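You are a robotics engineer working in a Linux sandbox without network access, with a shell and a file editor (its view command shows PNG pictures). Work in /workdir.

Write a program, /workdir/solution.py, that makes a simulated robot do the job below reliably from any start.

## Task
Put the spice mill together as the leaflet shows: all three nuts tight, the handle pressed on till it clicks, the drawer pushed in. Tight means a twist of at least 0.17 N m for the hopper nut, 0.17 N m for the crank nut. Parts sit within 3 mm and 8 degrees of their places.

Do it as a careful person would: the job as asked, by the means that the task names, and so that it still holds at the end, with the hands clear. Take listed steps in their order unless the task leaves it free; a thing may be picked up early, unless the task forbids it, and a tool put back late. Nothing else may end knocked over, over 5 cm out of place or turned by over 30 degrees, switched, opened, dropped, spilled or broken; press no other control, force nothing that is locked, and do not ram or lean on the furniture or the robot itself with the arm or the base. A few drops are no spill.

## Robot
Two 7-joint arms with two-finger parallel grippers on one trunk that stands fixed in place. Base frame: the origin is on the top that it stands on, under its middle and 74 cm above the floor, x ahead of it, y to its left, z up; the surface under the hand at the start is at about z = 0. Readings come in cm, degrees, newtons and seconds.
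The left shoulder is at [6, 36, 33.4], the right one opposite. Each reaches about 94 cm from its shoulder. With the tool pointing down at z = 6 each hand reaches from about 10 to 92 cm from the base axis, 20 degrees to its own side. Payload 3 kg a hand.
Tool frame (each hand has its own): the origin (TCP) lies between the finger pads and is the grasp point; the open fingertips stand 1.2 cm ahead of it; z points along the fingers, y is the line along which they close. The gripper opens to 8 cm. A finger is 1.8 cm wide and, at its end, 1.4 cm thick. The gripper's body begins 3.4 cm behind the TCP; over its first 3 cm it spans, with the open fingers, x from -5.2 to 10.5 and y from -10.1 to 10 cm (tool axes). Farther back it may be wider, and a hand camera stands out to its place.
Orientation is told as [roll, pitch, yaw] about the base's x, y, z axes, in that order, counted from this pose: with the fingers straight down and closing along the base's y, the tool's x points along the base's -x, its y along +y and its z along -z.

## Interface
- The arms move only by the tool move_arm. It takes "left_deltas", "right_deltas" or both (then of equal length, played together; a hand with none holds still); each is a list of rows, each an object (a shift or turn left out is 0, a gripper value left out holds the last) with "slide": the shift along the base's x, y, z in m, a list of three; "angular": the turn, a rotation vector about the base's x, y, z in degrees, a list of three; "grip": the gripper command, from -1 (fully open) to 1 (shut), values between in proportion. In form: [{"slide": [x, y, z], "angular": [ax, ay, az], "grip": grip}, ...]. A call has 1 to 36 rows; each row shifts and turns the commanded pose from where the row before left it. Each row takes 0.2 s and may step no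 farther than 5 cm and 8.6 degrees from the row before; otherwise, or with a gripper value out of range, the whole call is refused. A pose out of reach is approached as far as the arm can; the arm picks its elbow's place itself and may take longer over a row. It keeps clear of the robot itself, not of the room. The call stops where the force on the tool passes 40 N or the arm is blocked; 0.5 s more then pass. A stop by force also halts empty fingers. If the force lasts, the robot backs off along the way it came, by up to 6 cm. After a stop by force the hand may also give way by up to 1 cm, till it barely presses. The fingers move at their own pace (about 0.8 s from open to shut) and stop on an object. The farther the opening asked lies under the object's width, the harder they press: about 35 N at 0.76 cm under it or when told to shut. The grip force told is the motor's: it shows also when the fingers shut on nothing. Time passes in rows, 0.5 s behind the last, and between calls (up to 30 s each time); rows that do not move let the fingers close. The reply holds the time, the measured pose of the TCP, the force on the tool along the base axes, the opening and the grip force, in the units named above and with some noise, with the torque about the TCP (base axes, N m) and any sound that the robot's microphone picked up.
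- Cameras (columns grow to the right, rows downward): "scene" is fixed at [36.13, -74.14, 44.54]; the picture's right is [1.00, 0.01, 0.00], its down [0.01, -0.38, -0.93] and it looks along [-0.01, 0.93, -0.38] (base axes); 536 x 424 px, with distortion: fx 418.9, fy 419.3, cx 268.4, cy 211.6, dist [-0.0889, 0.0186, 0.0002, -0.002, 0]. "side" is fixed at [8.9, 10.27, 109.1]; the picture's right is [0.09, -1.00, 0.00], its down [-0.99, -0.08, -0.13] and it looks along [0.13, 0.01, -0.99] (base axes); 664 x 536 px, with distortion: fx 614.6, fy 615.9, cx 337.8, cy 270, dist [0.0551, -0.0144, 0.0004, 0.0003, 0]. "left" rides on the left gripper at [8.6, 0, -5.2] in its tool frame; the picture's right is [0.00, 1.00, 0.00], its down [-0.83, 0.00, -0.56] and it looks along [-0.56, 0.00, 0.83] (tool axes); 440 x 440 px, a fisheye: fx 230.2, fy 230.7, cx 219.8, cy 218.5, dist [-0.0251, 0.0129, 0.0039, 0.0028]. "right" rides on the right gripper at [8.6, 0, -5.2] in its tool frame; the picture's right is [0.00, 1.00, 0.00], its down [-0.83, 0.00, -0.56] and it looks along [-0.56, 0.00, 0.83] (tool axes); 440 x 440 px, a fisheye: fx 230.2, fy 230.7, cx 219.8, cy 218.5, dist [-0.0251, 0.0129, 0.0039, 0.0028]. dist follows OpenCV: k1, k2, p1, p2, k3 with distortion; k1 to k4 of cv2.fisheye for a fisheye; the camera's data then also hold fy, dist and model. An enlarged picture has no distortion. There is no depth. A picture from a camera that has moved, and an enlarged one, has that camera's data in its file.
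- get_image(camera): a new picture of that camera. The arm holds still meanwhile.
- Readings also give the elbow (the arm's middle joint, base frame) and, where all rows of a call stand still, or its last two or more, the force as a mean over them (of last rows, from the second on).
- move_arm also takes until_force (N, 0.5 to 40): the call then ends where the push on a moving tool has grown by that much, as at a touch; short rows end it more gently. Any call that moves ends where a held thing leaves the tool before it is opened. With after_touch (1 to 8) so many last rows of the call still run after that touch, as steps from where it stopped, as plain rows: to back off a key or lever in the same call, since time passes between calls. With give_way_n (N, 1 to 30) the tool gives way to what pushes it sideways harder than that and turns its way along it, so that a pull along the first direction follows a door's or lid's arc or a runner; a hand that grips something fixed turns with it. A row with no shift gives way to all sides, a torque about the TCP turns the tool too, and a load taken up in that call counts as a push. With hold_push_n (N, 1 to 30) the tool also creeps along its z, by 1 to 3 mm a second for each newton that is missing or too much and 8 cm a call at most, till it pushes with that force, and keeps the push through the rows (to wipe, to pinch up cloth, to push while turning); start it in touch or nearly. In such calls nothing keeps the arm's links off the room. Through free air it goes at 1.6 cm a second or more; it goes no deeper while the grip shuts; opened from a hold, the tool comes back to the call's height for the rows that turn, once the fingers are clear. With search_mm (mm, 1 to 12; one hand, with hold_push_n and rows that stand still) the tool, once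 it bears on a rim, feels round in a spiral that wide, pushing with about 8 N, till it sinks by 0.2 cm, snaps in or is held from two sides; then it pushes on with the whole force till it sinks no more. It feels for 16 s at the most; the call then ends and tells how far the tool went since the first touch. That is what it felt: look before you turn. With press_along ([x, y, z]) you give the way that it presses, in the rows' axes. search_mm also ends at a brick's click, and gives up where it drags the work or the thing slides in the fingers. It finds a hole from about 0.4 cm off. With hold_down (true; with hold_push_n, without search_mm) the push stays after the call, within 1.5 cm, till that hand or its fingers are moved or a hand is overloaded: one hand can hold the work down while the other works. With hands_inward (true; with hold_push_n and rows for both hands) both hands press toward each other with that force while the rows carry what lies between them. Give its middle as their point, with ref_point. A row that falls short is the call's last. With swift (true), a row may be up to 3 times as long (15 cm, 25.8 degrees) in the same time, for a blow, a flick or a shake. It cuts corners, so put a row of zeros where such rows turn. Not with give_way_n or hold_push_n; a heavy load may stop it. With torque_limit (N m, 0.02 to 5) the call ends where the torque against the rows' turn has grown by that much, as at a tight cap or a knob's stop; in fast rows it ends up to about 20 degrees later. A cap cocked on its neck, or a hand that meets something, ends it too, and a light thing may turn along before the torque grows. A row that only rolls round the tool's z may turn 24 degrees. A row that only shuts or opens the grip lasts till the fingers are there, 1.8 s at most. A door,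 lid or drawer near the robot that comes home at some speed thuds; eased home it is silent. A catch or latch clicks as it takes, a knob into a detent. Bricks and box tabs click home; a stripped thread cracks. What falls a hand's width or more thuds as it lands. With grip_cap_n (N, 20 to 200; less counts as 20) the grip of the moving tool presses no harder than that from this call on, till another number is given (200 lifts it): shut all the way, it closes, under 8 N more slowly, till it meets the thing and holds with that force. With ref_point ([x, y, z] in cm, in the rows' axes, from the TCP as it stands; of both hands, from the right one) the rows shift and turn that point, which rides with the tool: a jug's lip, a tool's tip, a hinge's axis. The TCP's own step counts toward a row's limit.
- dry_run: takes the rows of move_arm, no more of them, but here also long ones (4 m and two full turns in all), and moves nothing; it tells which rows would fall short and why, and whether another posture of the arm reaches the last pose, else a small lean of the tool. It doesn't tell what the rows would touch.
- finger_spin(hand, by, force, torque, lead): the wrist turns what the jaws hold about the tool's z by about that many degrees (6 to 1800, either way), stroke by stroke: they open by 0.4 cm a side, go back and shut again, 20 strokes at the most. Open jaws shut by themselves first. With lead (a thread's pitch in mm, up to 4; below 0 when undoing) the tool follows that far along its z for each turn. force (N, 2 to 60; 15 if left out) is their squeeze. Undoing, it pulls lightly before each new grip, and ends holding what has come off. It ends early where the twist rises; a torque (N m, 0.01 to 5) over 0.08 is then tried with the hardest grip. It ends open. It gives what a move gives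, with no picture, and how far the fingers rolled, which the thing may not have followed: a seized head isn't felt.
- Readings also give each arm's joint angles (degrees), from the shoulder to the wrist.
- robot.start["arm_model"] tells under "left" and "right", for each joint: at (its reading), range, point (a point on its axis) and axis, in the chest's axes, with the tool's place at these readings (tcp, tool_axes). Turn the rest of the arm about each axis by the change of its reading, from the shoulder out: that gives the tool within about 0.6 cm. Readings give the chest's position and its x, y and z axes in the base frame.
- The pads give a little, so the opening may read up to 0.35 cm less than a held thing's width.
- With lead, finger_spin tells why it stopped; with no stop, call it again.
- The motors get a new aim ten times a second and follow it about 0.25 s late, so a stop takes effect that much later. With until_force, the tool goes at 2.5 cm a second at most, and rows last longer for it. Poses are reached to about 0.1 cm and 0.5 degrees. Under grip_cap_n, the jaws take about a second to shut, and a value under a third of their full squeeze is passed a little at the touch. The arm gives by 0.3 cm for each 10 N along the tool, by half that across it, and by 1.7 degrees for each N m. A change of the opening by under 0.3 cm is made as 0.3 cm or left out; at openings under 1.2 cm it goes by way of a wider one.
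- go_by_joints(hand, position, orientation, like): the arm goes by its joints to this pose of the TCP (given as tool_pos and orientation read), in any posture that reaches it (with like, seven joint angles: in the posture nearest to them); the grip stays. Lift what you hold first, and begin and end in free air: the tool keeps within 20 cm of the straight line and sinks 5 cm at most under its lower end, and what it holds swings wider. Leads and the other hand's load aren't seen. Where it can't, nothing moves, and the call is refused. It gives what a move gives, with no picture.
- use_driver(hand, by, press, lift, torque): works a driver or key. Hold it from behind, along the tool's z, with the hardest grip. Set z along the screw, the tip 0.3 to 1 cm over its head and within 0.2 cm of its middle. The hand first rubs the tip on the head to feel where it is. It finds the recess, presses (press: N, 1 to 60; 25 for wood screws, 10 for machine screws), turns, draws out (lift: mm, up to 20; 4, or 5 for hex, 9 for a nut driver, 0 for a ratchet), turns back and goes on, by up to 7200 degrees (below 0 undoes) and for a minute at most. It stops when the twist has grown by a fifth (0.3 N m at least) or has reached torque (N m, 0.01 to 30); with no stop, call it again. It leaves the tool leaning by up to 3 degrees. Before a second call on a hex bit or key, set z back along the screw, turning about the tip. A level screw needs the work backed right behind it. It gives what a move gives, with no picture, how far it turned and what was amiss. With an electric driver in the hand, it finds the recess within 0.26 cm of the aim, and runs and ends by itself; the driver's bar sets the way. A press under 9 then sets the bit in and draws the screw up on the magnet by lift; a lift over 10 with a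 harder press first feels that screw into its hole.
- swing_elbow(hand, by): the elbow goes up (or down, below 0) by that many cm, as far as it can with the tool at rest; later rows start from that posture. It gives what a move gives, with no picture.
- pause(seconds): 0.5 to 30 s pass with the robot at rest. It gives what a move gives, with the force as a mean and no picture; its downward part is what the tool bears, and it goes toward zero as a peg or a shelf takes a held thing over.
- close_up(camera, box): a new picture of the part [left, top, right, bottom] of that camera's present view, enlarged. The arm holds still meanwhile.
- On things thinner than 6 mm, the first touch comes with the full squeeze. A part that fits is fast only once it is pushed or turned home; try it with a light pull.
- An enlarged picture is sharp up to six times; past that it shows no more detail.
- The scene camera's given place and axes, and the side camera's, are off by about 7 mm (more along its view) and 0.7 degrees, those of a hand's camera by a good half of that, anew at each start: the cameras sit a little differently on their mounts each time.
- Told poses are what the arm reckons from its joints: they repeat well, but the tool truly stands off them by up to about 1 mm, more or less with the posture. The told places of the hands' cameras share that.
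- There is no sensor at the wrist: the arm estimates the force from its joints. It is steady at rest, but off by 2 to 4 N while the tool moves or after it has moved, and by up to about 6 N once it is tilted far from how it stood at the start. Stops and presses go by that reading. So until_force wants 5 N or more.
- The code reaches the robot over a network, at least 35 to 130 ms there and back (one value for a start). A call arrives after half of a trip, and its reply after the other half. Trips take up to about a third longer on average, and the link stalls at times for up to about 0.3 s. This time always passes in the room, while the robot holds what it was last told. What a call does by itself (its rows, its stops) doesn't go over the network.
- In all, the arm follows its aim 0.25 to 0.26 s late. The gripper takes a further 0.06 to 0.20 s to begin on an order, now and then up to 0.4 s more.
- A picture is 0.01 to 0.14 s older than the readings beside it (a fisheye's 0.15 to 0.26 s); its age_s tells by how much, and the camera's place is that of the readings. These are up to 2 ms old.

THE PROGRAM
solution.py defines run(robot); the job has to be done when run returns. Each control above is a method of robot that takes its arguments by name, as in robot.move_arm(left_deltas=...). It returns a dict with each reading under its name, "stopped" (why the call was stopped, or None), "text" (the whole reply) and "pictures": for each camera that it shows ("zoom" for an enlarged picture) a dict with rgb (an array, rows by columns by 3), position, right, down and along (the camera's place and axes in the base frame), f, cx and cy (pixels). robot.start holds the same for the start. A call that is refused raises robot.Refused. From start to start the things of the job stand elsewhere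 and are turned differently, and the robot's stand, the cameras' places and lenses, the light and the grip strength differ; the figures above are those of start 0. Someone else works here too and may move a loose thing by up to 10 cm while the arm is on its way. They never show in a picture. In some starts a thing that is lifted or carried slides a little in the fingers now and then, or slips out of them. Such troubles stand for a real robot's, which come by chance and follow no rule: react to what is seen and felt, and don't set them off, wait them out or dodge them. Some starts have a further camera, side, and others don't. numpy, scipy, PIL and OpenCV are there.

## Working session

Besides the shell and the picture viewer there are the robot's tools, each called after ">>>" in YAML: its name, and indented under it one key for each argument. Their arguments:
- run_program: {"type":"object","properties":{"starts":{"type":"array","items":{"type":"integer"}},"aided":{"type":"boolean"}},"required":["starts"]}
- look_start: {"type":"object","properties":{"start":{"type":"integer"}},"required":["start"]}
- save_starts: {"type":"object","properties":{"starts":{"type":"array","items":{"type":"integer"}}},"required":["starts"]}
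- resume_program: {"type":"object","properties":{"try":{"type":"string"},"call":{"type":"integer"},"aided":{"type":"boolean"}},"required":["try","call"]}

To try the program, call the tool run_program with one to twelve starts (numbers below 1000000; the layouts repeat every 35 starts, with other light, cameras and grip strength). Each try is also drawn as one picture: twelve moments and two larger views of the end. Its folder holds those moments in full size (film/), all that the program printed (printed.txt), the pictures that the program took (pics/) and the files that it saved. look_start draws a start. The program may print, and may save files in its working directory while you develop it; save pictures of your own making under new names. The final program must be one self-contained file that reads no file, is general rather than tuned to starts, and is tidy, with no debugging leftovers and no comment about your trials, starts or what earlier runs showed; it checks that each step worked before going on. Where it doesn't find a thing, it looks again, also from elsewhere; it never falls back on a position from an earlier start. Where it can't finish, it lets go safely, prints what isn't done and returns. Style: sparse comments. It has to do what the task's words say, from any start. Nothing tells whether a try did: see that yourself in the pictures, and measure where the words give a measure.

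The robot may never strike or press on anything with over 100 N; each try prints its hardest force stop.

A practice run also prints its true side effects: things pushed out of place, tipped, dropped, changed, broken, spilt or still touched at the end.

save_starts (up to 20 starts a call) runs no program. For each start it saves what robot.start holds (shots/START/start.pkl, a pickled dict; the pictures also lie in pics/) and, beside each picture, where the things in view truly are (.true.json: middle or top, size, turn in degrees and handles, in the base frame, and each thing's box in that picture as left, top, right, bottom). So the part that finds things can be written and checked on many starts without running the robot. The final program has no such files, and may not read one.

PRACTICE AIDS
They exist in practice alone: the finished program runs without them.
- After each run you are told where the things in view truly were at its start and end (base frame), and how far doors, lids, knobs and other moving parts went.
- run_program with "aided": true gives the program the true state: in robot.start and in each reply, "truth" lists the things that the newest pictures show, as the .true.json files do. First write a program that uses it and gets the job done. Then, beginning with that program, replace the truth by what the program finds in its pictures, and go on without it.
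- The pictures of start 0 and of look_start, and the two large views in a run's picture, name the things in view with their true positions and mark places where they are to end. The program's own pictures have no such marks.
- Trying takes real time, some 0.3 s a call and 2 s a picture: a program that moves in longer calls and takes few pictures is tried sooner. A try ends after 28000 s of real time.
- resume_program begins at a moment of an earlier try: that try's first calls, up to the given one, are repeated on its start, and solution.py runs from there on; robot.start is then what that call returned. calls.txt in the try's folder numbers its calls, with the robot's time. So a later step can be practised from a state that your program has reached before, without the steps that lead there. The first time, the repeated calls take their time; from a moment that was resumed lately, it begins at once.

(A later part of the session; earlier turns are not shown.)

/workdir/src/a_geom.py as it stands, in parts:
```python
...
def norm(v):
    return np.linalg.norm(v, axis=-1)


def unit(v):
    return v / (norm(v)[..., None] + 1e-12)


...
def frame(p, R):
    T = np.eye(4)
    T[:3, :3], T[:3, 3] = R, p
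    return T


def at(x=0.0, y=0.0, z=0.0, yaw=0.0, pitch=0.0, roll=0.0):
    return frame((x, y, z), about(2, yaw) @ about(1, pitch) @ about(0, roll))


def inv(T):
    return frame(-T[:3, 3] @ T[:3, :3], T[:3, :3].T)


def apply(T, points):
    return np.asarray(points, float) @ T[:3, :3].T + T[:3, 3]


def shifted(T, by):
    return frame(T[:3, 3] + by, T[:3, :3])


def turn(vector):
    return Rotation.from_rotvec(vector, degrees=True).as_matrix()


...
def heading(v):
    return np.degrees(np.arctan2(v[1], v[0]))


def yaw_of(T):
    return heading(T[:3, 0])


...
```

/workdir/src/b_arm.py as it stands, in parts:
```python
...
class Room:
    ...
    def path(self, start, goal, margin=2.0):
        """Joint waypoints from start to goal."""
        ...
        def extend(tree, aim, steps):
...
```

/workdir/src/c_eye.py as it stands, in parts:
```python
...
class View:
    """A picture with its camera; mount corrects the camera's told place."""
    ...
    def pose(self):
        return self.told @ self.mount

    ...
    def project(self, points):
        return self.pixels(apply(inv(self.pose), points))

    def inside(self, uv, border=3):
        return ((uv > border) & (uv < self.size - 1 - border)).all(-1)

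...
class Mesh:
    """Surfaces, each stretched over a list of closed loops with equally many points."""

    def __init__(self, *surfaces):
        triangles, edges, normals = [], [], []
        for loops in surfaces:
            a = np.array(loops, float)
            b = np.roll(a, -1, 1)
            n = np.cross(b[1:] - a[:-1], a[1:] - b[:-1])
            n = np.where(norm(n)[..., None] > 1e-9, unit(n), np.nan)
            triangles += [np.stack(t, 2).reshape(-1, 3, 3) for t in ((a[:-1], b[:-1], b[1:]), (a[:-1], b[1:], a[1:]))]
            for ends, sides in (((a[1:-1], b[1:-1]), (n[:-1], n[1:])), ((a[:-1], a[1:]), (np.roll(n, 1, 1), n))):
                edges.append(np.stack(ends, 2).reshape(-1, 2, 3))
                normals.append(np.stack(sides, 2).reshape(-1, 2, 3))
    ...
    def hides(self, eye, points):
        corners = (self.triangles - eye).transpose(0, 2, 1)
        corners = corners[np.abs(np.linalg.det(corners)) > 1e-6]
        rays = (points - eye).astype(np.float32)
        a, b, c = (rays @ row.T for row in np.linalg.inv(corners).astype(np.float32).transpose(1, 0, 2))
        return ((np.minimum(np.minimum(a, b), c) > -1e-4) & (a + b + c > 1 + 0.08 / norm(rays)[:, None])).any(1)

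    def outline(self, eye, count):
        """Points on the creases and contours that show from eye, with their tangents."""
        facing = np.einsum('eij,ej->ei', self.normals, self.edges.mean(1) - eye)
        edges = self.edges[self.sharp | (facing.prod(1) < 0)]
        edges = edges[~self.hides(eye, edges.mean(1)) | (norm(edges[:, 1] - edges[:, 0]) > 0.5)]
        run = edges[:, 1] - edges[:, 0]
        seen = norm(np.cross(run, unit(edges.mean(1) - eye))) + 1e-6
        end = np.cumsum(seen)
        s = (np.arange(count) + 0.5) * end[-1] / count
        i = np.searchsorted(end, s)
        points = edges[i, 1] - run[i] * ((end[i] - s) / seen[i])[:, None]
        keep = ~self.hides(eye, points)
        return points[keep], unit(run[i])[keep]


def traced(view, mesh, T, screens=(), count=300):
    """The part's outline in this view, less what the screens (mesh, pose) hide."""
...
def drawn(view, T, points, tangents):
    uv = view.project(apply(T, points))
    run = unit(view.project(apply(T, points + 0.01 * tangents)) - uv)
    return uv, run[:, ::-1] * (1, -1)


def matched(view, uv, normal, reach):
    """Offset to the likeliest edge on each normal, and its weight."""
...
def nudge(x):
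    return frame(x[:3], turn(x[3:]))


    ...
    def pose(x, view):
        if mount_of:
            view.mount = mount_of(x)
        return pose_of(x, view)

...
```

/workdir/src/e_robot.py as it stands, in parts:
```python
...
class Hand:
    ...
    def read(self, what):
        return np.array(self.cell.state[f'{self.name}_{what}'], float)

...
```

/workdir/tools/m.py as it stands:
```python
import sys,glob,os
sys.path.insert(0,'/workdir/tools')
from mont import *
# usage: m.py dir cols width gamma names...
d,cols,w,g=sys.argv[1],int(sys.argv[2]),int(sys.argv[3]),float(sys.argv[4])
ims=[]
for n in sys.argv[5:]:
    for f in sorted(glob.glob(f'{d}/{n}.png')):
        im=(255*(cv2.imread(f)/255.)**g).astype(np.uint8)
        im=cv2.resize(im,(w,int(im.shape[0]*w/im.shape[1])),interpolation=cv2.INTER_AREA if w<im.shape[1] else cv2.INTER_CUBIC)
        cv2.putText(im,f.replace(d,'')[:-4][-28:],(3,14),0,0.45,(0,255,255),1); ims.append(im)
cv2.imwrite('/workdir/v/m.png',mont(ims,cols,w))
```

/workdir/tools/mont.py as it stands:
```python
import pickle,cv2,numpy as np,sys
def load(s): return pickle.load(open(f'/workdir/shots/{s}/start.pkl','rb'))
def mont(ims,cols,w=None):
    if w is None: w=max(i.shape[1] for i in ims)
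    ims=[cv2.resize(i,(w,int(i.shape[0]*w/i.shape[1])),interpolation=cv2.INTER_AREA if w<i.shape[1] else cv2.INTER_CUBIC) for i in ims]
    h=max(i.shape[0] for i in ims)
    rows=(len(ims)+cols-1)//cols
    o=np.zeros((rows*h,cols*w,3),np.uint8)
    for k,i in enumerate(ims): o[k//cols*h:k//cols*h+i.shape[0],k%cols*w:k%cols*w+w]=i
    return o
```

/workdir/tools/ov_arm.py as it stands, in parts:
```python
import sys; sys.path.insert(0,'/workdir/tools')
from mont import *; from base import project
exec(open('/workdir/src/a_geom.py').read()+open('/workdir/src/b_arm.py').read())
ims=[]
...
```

>>> run_program:
  starts: [28,21]
  aided: true

```text
start 28: the program ran to its end; ended at 327 s after 227 calls; force stops 0; side effects: none; picture: runs/007_start28/film.png
truly, at the start (base frame, cm): spice mill case middle [37.8, -0.4, 5.3], turned -151.0 degrees; burr spindle middle [38.3, 20.8, 6.2], turned -59.0 degrees; burr ring middle [11.1, -3.1, 1.2], turned -106.0 degrees; mill hopper middle [35.0, 35.0, 2.3], turned -27.0 degrees; spindle collar middle [20.9, 15.4, 0.6], turned -81.0 degrees; mill crank middle [21.9, -23.4, 1.2], turned -133.0 degrees; mill drawer middle [42.4, -21.6, 1.9], turned 7.0 degrees; hopper nut middle [9.8, -18.5, 0.7], turned -88.0 degrees; hopper nut middle [22.6, -1.3, 0.7], turned -103.0 degrees; crank nut middle [35.0, -35.6, 1.0], turned 6.0 degrees; crank handle middle [40.6, -43.8, 1.3], turned 172.0 degrees; mill leaflet middle [62.3, -5.1, 13.3], turned -91.0 degrees; spindle holder middle [38.3, 20.8, 0.9], turned -59.0 degrees
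truly, at the end (base frame, cm): spice mill case middle [37.8, -0.4, 5.3], turned -151.0 degrees; burr spindle middle [38.3, 20.8, 6.2], turned -59.0 degrees; burr ring middle [11.1, -3.1, 1.2], turned -106.0 degrees; mill hopper middle [35.0, 35.0, 2.3], turned -27.0 degrees; spindle collar middle [20.9, 15.4, 0.6], turned -81.0 degrees; mill crank middle [21.9, -23.4, 1.2], turned -133.0 degrees; mill drawer middle [42.4, -21.6, 1.9], turned 7.0 degrees; hopper nut middle [9.8, -18.5, 0.7], turned -88.0 degrees; hopper nut middle [22.6, -1.3, 0.7], turned -103.0 degrees; crank nut middle [35.0, -35.6, 1.0], turned 6.0 degrees; crank handle middle [40.6, -43.8, 1.3], turned 172.0 degrees
mill hopper 0 50 it found no way there; nothing moved
skip burr ring 90 40
burr ring 180 40 it found no way there; nothing moved
skip hopper nut 0 40
skip hopper nut 90 40
skip hopper nut 180 40
hopper nut 270 40 it found no way there; nothing moved
mill crank 90 40 it found no way there; nothing moved
skip mill crank 180 40
time 142.2143943309784 5.661398809

start 21: the program ran to its end; ended at 355 s after 242 calls; force stops 0; side effects: none; picture: runs/007_start21/film.png
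truly, at the start (base frame, cm): spice mill case middle [34.8, -8.1, 5.3], turned 1.0 degrees; burr spindle middle [26.8, 10.2, 6.2], turned -82.0 degrees; burr ring middle [39.8, 14.5, 1.2], turned 36.0 degrees; mill hopper middle [21.9, 25.0, 2.3], turned 121.0 degrees; spindle collar middle [16.4, 5.2, 0.6], turned -153.0 degrees; mill crank middle [20.8, -41.7, 1.2], turned -5.0 degrees; mill drawer middle [36.7, -33.2, 1.9], turned 84.0 degrees; hopper nut middle [25.4, -21.9, 0.7], turned 91.0 degrees; hopper nut middle [40.5, -22.0, 0.7], turned -157.0 degrees; crank nut middle [9.7, -15.4, 1.0], turned -80.0 degrees; crank handle middle [16.0, -9.2, 1.3], turned -88.0 degrees; mill leaflet middle [58.4, -21.1, 13.3], turned -91.0 degrees
truly, at the end (base frame, cm): spice mill case middle [34.8, -8.1, 5.3], turned 1.0 degrees; burr spindle middle [26.8, 10.2, 6.2], turned -82.0 degrees; burr ring middle [39.8, 14.5, 1.2], turned 36.0 degrees; mill hopper middle [21.9, 25.0, 2.3], turned 121.0 degrees; spindle collar middle [16.4, 5.2, 0.6], turned -153.0 degrees; mill crank middle [20.8, -41.7, 1.2], turned -5.0 degrees; mill drawer middle [36.7, -33.2, 1.9], turned 84.0 degrees; hopper nut middle [25.4, -21.9, 0.7], turned 91.0 degrees; hopper nut middle [40.5, -22.0, 0.7], turned -157.0 degrees; crank nut middle [9.7, -15.4, 1.0], turned -80.0 degrees; crank handle middle [16.0, -9.2, 1.3], turned -88.0 degrees
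mill hopper 180 50 it found no way there; nothing moved
skip spindle collar 0 40
spindle collar 90 40 it found no way there; nothing moved
skip spindle collar 180 40
skip spindle collar 45 88
hopper nut 90 40 it found no way there; nothing moved
skip hopper nut 180 40
hopper nut 270 40 it found no way there; nothing moved
hopper nut 45 88 it found no way there; nothing moved
skip crank nut 0 40
crank nut 90 40 it found no way there; nothing moved
crank nut 180 40 it found no way there; nothing moved
crank nut 45 88 it found no way there; nothing moved
skip crank handle 0 40
skip crank handle 270 40
skip mill crank 0 40
time 158.24007940292358 13.032501926
```

```bash
cd /workdir; ls runs/007_start28 | grep x_ | tr '\n' ' '; echo; python3 tools/m.py runs/007_start28 5 390 0.7 x_case_021 x_case_022 x_case_024 x_hopper_02[7-9] x_hopper_030 x_hopper_031 x_hopper_03[6-8] x_spindle_039 x_spindle_040 x_spindle_041 x_spindle_052 'x_nut_06[3-9]'
```

```text
x_case_001.png x_case_002.png x_case_003.png x_case_004.png x_case_005.png x_case_006.png x_case_007.png x_case_008.png x_case_009.png x_case_010.png x_case_011.png x_case_012.png x_case_013.png x_case_014.png x_case_015.png x_case_016.png x_case_017.png x_case_018.png x_case_019.png x_case_020.png x_case_021.png x_case_022.png x_case_023.png x_case_024.png x_case_025.png x_case_026.png x_collar_057.png x_collar_058.png x_collar_059.png x_collar_060.png x_collar_061.png x_crank_073.png x_crank_074.png x_crank_075.png x_crank_076.png x_crank_077.png x_crank_078.png x_crank_079.png x_crank_080.png x_crank_081.png x_drawer_082.png x_drawer_083.png x_drawer_084.png x_drawer_085.png x_drawer_086.png x_handle_068.png x_handle_069.png x_handle_070.png x_handle_071.png x_handle_072.png x_hopper_027.png x_hopper_028.png x_hopper_029.png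 x_hopper_030.png x_hopper_031.png x_hopper_032.png x_hopper_033.png x_hopper_034.png x_hopper_035.png x_hopper_036.png x_hopper_037.png x_hopper_038.png x_nut_062.png x_nut_063.png x_nut_064.png x_nut_065.png x_nut_066.png x_nut_067.png x_ring_054.png x_ring_055.png x_ring_056.png x_spindle_039.png x_spindle_040.png x_spindle_041.png x_spindle_042.png x_spindle_043.png x_spindle_044.png x_spindle_045.png x_spindle_046.png x_spindle_047.png x_spindle_048.png x_spindle_049.png x_spindle_050.png x_spindle_051.png x_spindle_052.png x_spindle_053.png 
```

View /workdir/v/m.png

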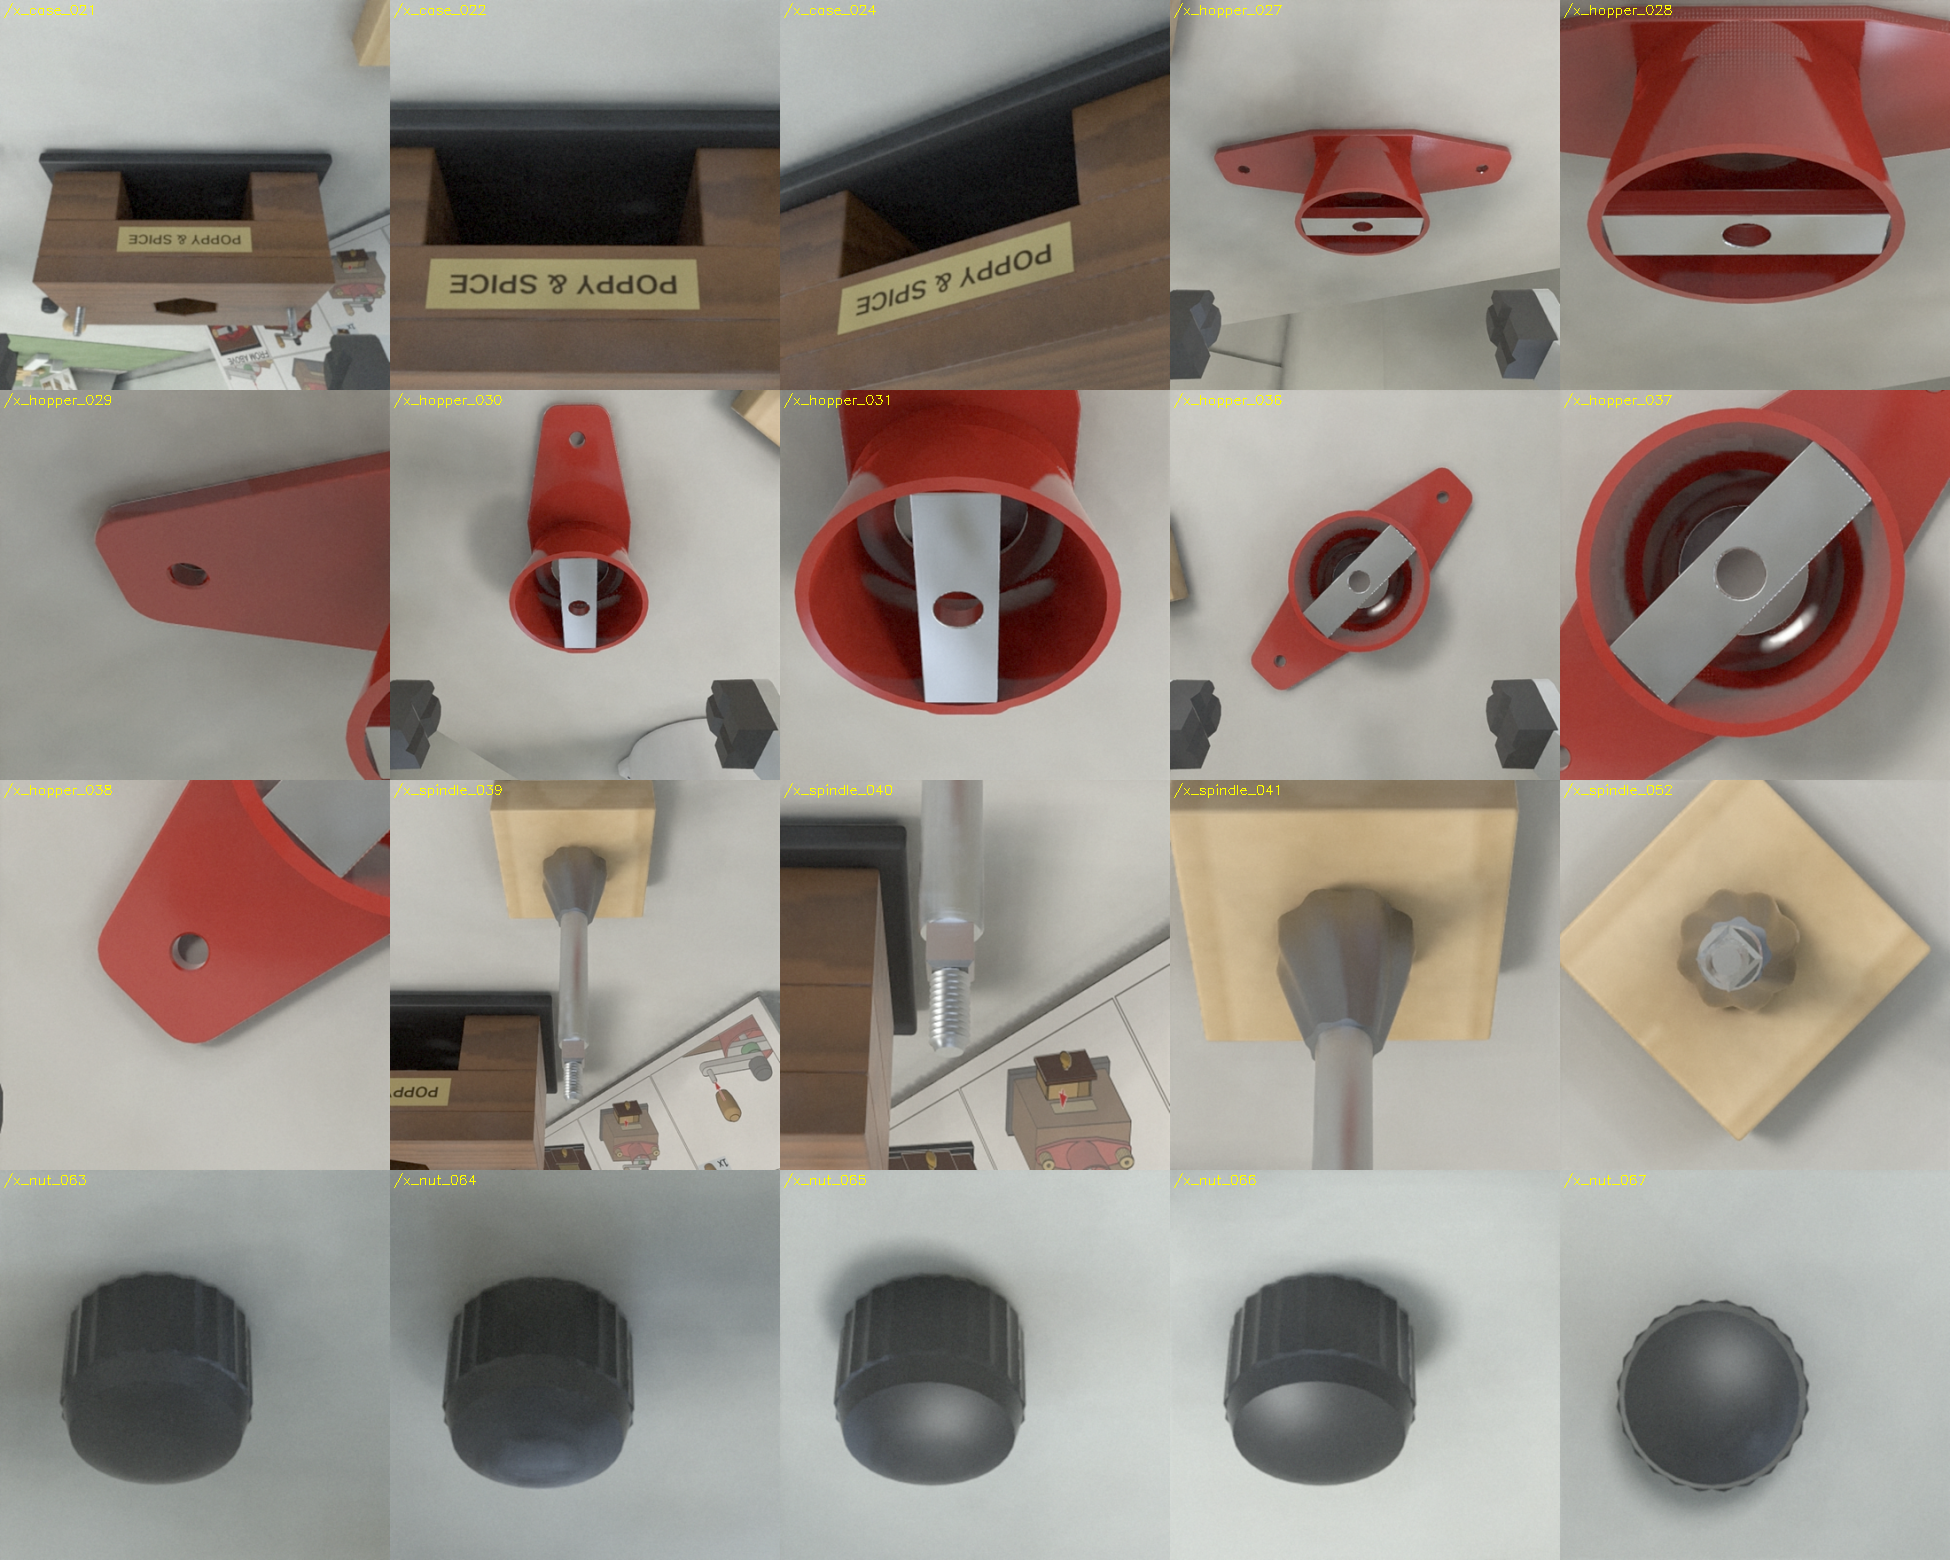

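```bash
cd /workdir; python3 - <<'E'
s=open('src/c_eye.py').read()
s=s.replace('''    """Surfaces, each stretched over a list of closed loops with equally many points."""

    def __init__(self, *surfaces):
        triangles, edges, normals = [], [], []
''','''    """Surfaces, each stretched over closed loops with equally many points, and loops marked on them."""

    def __init__(self, *surfaces, marks=()):
        triangles, edges, normals = [], [], []
        for loop in marks:
            edges.append(np.stack([loop, np.roll(loop, -1, 0)], 1))
            normals.append(np.tile([X, Y], (len(loop), 1, 1)))
''')
s+='''
def lifted(outline, z):
    return np.c_[outline, np.full(len(outline), z)]


def circle(radius, x=0.0, count=36):
    a = np.linspace(0, 2 * np.pi, count, endpoint=False)
    return np.c_[x + radius * np.cos(a), radius * np.sin(a)]


def oblong(hx, hy, rounding=0.0, x=0.0, y=0.0):
    arc = np.linspace(0, 90, 6) if rounding else np.array([45.0])
    a = np.radians(np.concatenate([arc + 90 * k for k in range(4)]))
    corner = np.repeat([(1, 1), (-1, 1), (-1, -1), (1, -1)], len(arc), 0) * (hx - rounding, hy - rounding)
    return corner + rounding * np.c_[np.cos(a), np.sin(a)] + (x, y)


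def polygon(angles, sides):
    """Where rays at these angles meet a convex outline given by its sides (heading, distance)."""
    a, (normal, distance) = np.radians(angles), np.array(sides, float).T
    r = 1 / (np.cos(a[:, None] - np.radians(normal)) / distance).max(1)
    return np.c_[r * np.cos(a), r * np.sin(a)]


def regular(angles, count, distance):
    return polygon(angles, [(360 / count * k, distance) for k in range(count)])


def stack(*layers):
    return [lifted(outline, z) for outline, z in layers]


def prism(outline, low, high):
    middle = 0 * outline + outline.mean(0)
    return stack((middle, low), (outline, low), (outline, high), (middle, high))


def lathe(*profile, x=0.0, count=36):
    return stack(*[(circle(r, x, count), z) for r, z in profile])

'''
open('src/c_eye.py','w').write(s)
E
cat > tools/dims.py <<'E'
import sys,pickle,json,os; sys.path.insert(0,'/workdir/tools')
from mont import mont
exec(''.join(open('/workdir/src/'+f).read() for f in ('a_geom.py','c_eye.py')))
def mkview(d,mount=np.eye(4)):
    T=d['told']; v=View(dict(rgb=d['rgb'],position=T[:3,3],right=T[:3,0],down=T[:3,1],along=T[:3,2],f=d['focal'][0],fy=d['focal'][1],cx=d['centre'][0],cy=d['centre'][1],model=d.get('lens'),dist=d.get('dist')),mount); return v
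def front(o,y): return np.c_[o[:,0],np.full(len(o),y),o[:,1]]
def case(bx=9.5,by=6.6,bz=.8,hx=8.7,hy=5.4,top=8.5,hexr=2.15,ch=.15,floor=6.6,bore=1.75,br=4.9,bw=1.0,b1=.6,b2=.42,sx=7.2,sr=.3,st=10.5,slx=4.1,slz=4.2,lx=3.6,l0=4.7,l1=6.1,y0=0.):
    c=heading((hx,hy)); A=np.sort(np.r_[np.arange(0,360,10),c,180-c,180+c,360-c]); o=polygon(A,[(0,hx),(90,hy),(180,hx),(270,hy)]); rd=np.c_[np.cos(np.radians(A)),np.sin(np.radians(A))]
    return Mesh(prism(oblong(bx,by,.3,0,y0),0,bz),stack((o*.9,bz),(o,bz),(o,top),(regular(A,6,hexr+ch),top),(regular(A,6,hexr),top-ch),(regular(A,6,hexr),floor),(rd*bore,floor),(rd*bore,br-.5)),prism(oblong(2.5,bw),br-.5,br),
      *[lathe((sr,top),(sr,st-.08),(sr-.08,st),(0,st),x=x,count=16) for x in(sx,-sx)],
      marks=[lifted(circle(b1),br),lifted(circle(b2),br-.04),front(oblong(slx,(slz-bz)/2,0,0,(slz+bz)/2),-hy),front(oblong(lx,(l1-l0)/2,0,0,(l1+l0)/2),-hy)])
def hopper(L=8.7,e=1.35,k=2.6,w=2.9,t=.5,r0=2.6,r1=3.6,H=4.5,ri=3.3,bw=.9,bz=4.48,hr=.53,sx=7.2,sr=.35,rr=.5):
    q=np.array([(L,e-rr),(L-.12*rr,e-.55*rr),(L-.45*rr,e-.15*rr),(L-.85*rr,e+.08*rr),(k,w)]); h=np.r_[q,q[::-1]*(-1,1)]; o=np.r_[h,-h]
    return Mesh(prism(o,0,t),lathe((r0+.1,t),(r0,t),(r1,H),(ri,H),(r0-.3,t)),marks=[lifted(oblong(ri-.12,bw),bz),lifted(circle(hr),bz),lifted(circle(sr,sx,16),t),lifted(circle(sr,-sx,16),t)])
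def spindle(c0=1.25,z0=1.1,z1=1.6,c1=.65,z2=3.4,r=.5,sh=8.8,sq=.35,z3=9.5,tr=.3,top=10.8):
    return Mesh(lathe((0,0),(.4,0),(.4,z0),(c0,z0),(c0,z1),(c1,z2),(r,z2),(r,sh),(0,sh),count=24),prism(oblong(sq,sq),sh,z3),lathe((tr,z3),(tr,top-.08),(tr-.08,top),(0,top),count=16))
def holder(h=3.,z=1.8): return Mesh(prism(oblong(h,h),0,z))
def ring(a=2.1,H=2.4,r1=1.65,r2=1.35,z2=1.4):
    A=np.arange(0,360,10); h=regular(A,6,a)
    return Mesh(stack((h*.9,0),(h,0),(h,H),(circle(r1),H),(circle(r2),z2),(circle(r2+.1),0),(h*.9,0)))
def collar(r=1.2,H=1.1,h=.53): return Mesh(lathe((.9,0),(r,0),(r,H),(h,H),(h,0),(.9,0)))
def nut(r=1.22,H=1.3,h=.3,c=.1): return Mesh(lathe((.9,0),(r-c,0),(r,c),(r,H-c),(r-c,H),(h,H),(h,0),(.9,0)))
def cnut(r=1.22,z1=1.3,r2=1.1,z2=1.65,r3=.65,z3=1.9,H=2.): return Mesh(lathe((0,0),(r,0),(r,z1),(r2,z2),(r3,z3),(0,H)))
def handle(r0=.93,r1=1.17,z1=.8,r2=1.3,z2=1.9,r3=1.27,z3=2.9,r4=.8,z4=3.35,H=3.5,h=.35): return Mesh(lathe((0,1.5),(h,1.5),(h,0),(r0,0),(r1,z1),(r2,z2),(r3,z3),(r4,z4),(0,H)))
def crank(x0=-1.2,x1=8.,w=.9,t=.7,ra=.5,rb=.8,sq=.42,px=7.,pr=.35,H=2.4):
    a=oblong((x1-x0)/2,w,ra,(x1+x0)/2); b=oblong((x1-x0)/2,w,rb,(x1+x0)/2); o=np.r_[b[:6],a[6:18],b[18:]]
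    return Mesh(prism(o,0,t),lathe((pr,t),(pr,H-.1),(pr-.1,H),(0,H),x=px,count=16),marks=[lifted(oblong(sq,sq),t)])
def drawer(w=4.,L=9.2,H=3.2,wall=.4,fw=4.8,ft=.7,fH=3.85,kz=2.,k0=.45,k1=.8,ky0=1.,ky1=1.4,ky2=2.2):
    o=oblong(w,L/2,.25,0,L/2); i=oblong(w-wall,L/2-wall,.05,0,L/2)
    return Mesh(stack((o*0+(0,L/2),0),(o,0),(o,H),(i,H),(i,.4),(o*0+(0,L/2),.4)),prism(oblong(fw,ft/2,0,0,-ft/2),0,fH),apply(at(0,-ft,kz,roll=90),lathe((k0,0),(k0,ky0),(k1,ky1),(k1,ky2),(0,ky2),count=24)))
F={'spice mill case':(case,at()),'mill hopper':(hopper,at()),'burr spindle':(spindle,at(z=.8)),'holder':(holder,at()),'burr ring':(ring,at()),'spindle collar':(collar,at()),'hopper nut':(nut,at()),'crank nut':(cnut,at()),'crank handle':(handle,at(0,1.75,1.3,roll=94)),'mill crank':(crank,at(-3.4)),'mill drawer':(drawer,at(0,-3.1))}
import inspect
def defaults(f): return {k:p.default for k,p in inspect.signature(f).parameters.items()}
ST=pickle.load(open('/workdir/dims.pkl','rb')) if os.path.exists('/workdir/dims.pkl') else dict(dims={},mount={},pose={})
def store(): pickle.dump(ST,open('/workdir/dims.pkl','wb'))
RUNS=['007_start28','007_start21']
DATA={r:pickle.load(open(f'/workdir/runs/{r}/data.pkl','rb')) for r in RUNS}
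def items(name): return [(r,d) for r in RUNS for d in DATA[r] if d['name']==('burr spindle' if name=='holder' else name)]
def pose0(name,r,d): return ST['pose'].get((name,r),at(*d['t']['centre'][:2],0,d['t']['yaw'])@F[name][1])
def getdims(name): return {**defaults(F[name][0]),**ST['dims'].get(name,{})}
def overlay(v,mesh,T,scale=1.5,screens=(),g=.7):
    im=cv2.resize((255*(v.rgb[:,:,::-1]/255.)**g).astype(np.uint8),None,fx=scale,fy=scale,interpolation=cv2.INTER_CUBIC)
    p,_=traced(v,mesh,T,screens,500)
    for u in (v.project(apply(T,p))+.5)*scale-.5: cv2.circle(im,tuple((u*16).round().astype(int)),12,(255,255,0),-1,cv2.LINE_AA,4)
    return im
def show(sel,cols=4,w=480):
    ims=[]
    for name,idx in sel:
        m=F[name][0](**getdims(name)); it=items(name)
        for i in idx:
            r,d=it[i]; im=overlay(mkview(d,nudge(ST['mount'].get((r,d['hand']),np.zeros(6)))),m,ST['pose'].get((name,r,i),pose0(name,r,d)),w/440); cv2.putText(im,f'{name} {i}',(3,14),0,.5,(0,255,255),1); ims.append(im)
    cv2.imwrite('/workdir/v/m.png',mont(ims,cols,w))
def ba(names,reach,free=None,mounts=False,perview=0.0,dimsig=.3,tilt=.05):
    """joint fit; perview>0 gives each camera place its own small shift"""
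    for rch in reach:
        idx={}; sig=[]; cur=[]
        def var(k,s,c=None):
            if k not in idx: idx[k]=np.arange(len(sig),len(sig)+len(s)); sig.extend(s); cur.extend(np.zeros(len(s)) if c is None else c)
            return idx[k]
        rows=[]
        for name in names:
            D=getdims(name); keys=[k for k in D if free is None or k in free]; m=F[name][0](**D); md=[F[name][0](**{**D,k:D[k]+1e-4}) for k in keys]
            for i,(r,d) in enumerate(items(name)):
                mo=ST['mount'].get((r,d['hand']),np.zeros(6)); sh=ST.setdefault('shift',{}).get((r,tuple(d['told'][:3,3].round(0))),np.zeros(3))
                v=mkview(d,nudge(mo)); T=shifted(pose0(name,r,d),sh); eye=apply(inv(T),v.pose[:3,3])
                facing=np.einsum('eij,ej->ei',m.normals,m.edges.mean(1)-eye); E=np.where(m.sharp|(facing.prod(1)<0))[0]
                px=v.project(apply(T,m.edges[E])); ln=np.minimum(norm(px[:,1]-px[:,0]),1500)+1e-6; end=np.cumsum(ln); s=np.arange(2,end[-1],5); j=np.searchsorted(end,s); f=((end[j]-s)/ln[j])[:,None]; e=E[j]
                def pts(mm): return mm.edges[e,1]*(1-f)+mm.edges[e,0]*f
                k=v.inside(v.project(apply(T,pts(m)))); e,f=e[k],f[k]; k=~m.hides(eye,pts(m)); e,f=e[k],f[k]
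                if len(e)<5: continue
                P=pts(m); uv,n=drawn(v,T,P,unit(m.edges[e,1]-m.edges[e,0])); scale=v.focal[0]/norm(apply(T,P[0])-v.pose[:3,3]); pix=max(1.3,rch*scale)
                off,wt=matched(v,uv,n,pix); cols=[];ids=[]
                def col(W,eps): cols.append(((v.project(W)-uv)*n).sum(1)/eps)
                ids+=list(var(('dim',name),[dimsig]*len(keys)))
                for mm in md: col(apply(T,pts(mm)) if mm.edges.shape==m.edges.shape else apply(T,P),1e-4)
                tl=3 if name=='crank handle' else tilt
                ids+=list(var(('pose',name,r),[.3,.3,.1,tl,tl,3]))
                for dd in np.eye(6)*1e-4: col(apply(frame(T[:3,3]+dd[:3],turn(dd[3:])@T[:3,:3]),P),1e-4)
                if perview:
                    ids+=list(var(('shift',r,tuple(d['told'][:3,3].round(0))),[perview]*3,sh))
                    for dd in np.eye(3)*1e-4: col(apply(T,P)+dd,1e-4)
                if mounts:
                    ids+=list(var(('mount',r,d['hand']),[.4]*3+[.4]*3,mo))
                    for dd in np.eye(6)*1e-4: v.mount=nudge(mo+dd); col(apply(T,P),1e-4)
                rows.append((np.array(ids),np.array(cols).T,wt*.2/pix**2,off,wt,scale))
            ST.setdefault('keys',{})[name]=keys
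        sig=np.array(sig); H=np.diag(sig**-2.); g=-np.array(cur)/sig**2
        for ids,J,w,off,_,_ in rows: H[np.ix_(ids,ids)]+=J.T@(J*w[:,None]); g[ids]+=J.T@(w*off)
        x=np.linalg.solve(H,g)
        for k,ids in idx.items():
            dx=x[ids]
            if k[0]=='dim': D=getdims(k[1]); ST['dims'][k[1]]={**D,**{kk:D[kk]+a for kk,a in zip(ST['keys'][k[1]],dx)}}
            if k[0]=='pose': T=pose0(k[1],k[2],[d for r,d in items(k[1]) if r==k[2]][0]); ST['pose'][k[1:]]=frame(T[:3,3]+dx[:3],turn(dx[3:])@T[:3,:3])
            if k[0]=='mount': ST['mount'][k[1:]]=ST['mount'].get(k[1:],np.zeros(6))+dx
            if k[0]=='shift': ST['shift'][k[1:]]=ST['shift'].get(k[1:],np.zeros(3))+dx
    print('score',np.mean(np.concatenate([np.minimum(r[4],1) for r in rows])).round(3))
    for name in names:
        print(name,' '.join(f'{k}={v:.3f}' for k,v in getdims(name).items()))
        for r in RUNS:
            if (name,r) in ST['pose']: T=ST['pose'][(name,r)]; t=[d for rr,d in items(name) if rr==r][0]['t']; print('  ',r,T[:3,3].round(2),round(yaw_of(T),1),T[:3,2].round(3),t['centre'],t['yaw'])
    if mounts: print({k:v.round(2) for k,v in ST['mount'].items()})
E
cat > /tmp/t.py <<'E'
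exec(open('/workdir/tools/dims.py').read())
ba(['spice mill case'],[.8,.8,.6,.6,.5,.4,.4,.3,.3,.2,.2],free=['hx','hy','top','bx','by','hexr','sx','y0'],mounts=True); store()
show([('spice mill case',[0,1,2,4,5,16,17,20,21,23,26,42])])
E
time python3 /tmp/t.py
```

```text
score 0.888
spice mill case bx=9.432 by=6.531 bz=0.800 hx=8.631 hy=5.423 top=8.377 hexr=2.057 ch=0.150 floor=6.600 bore=1.750 br=4.900 bw=1.000 b1=0.600 b2=0.420 sx=7.152 sr=0.300 st=10.500 slx=4.100 slz=4.200 lx=3.600 l0=4.700 l1=6.100 y0=0.047
   007_start28 [37.88 -0.41  0.17] -150.9 [ 0.    -0.001  1.   ] [37.8, -0.4, 5.3] -151.0
   007_start21 [34.71 -8.22  0.15] 1.5 [0.001 0.002 1.   ] [34.8, -8.1, 5.3] 1.0
{('007_start28', 'right'): array([ 0.6 , -0.24,  0.03,  0.11,  0.12, -0.12]), ('007_start21', 'right'): array([-0.01,  0.31, -0.57, -0.07, -0.07,  0.15])}
real	0m6.995s
user	0m11.964s
sys	0m1.634s
```

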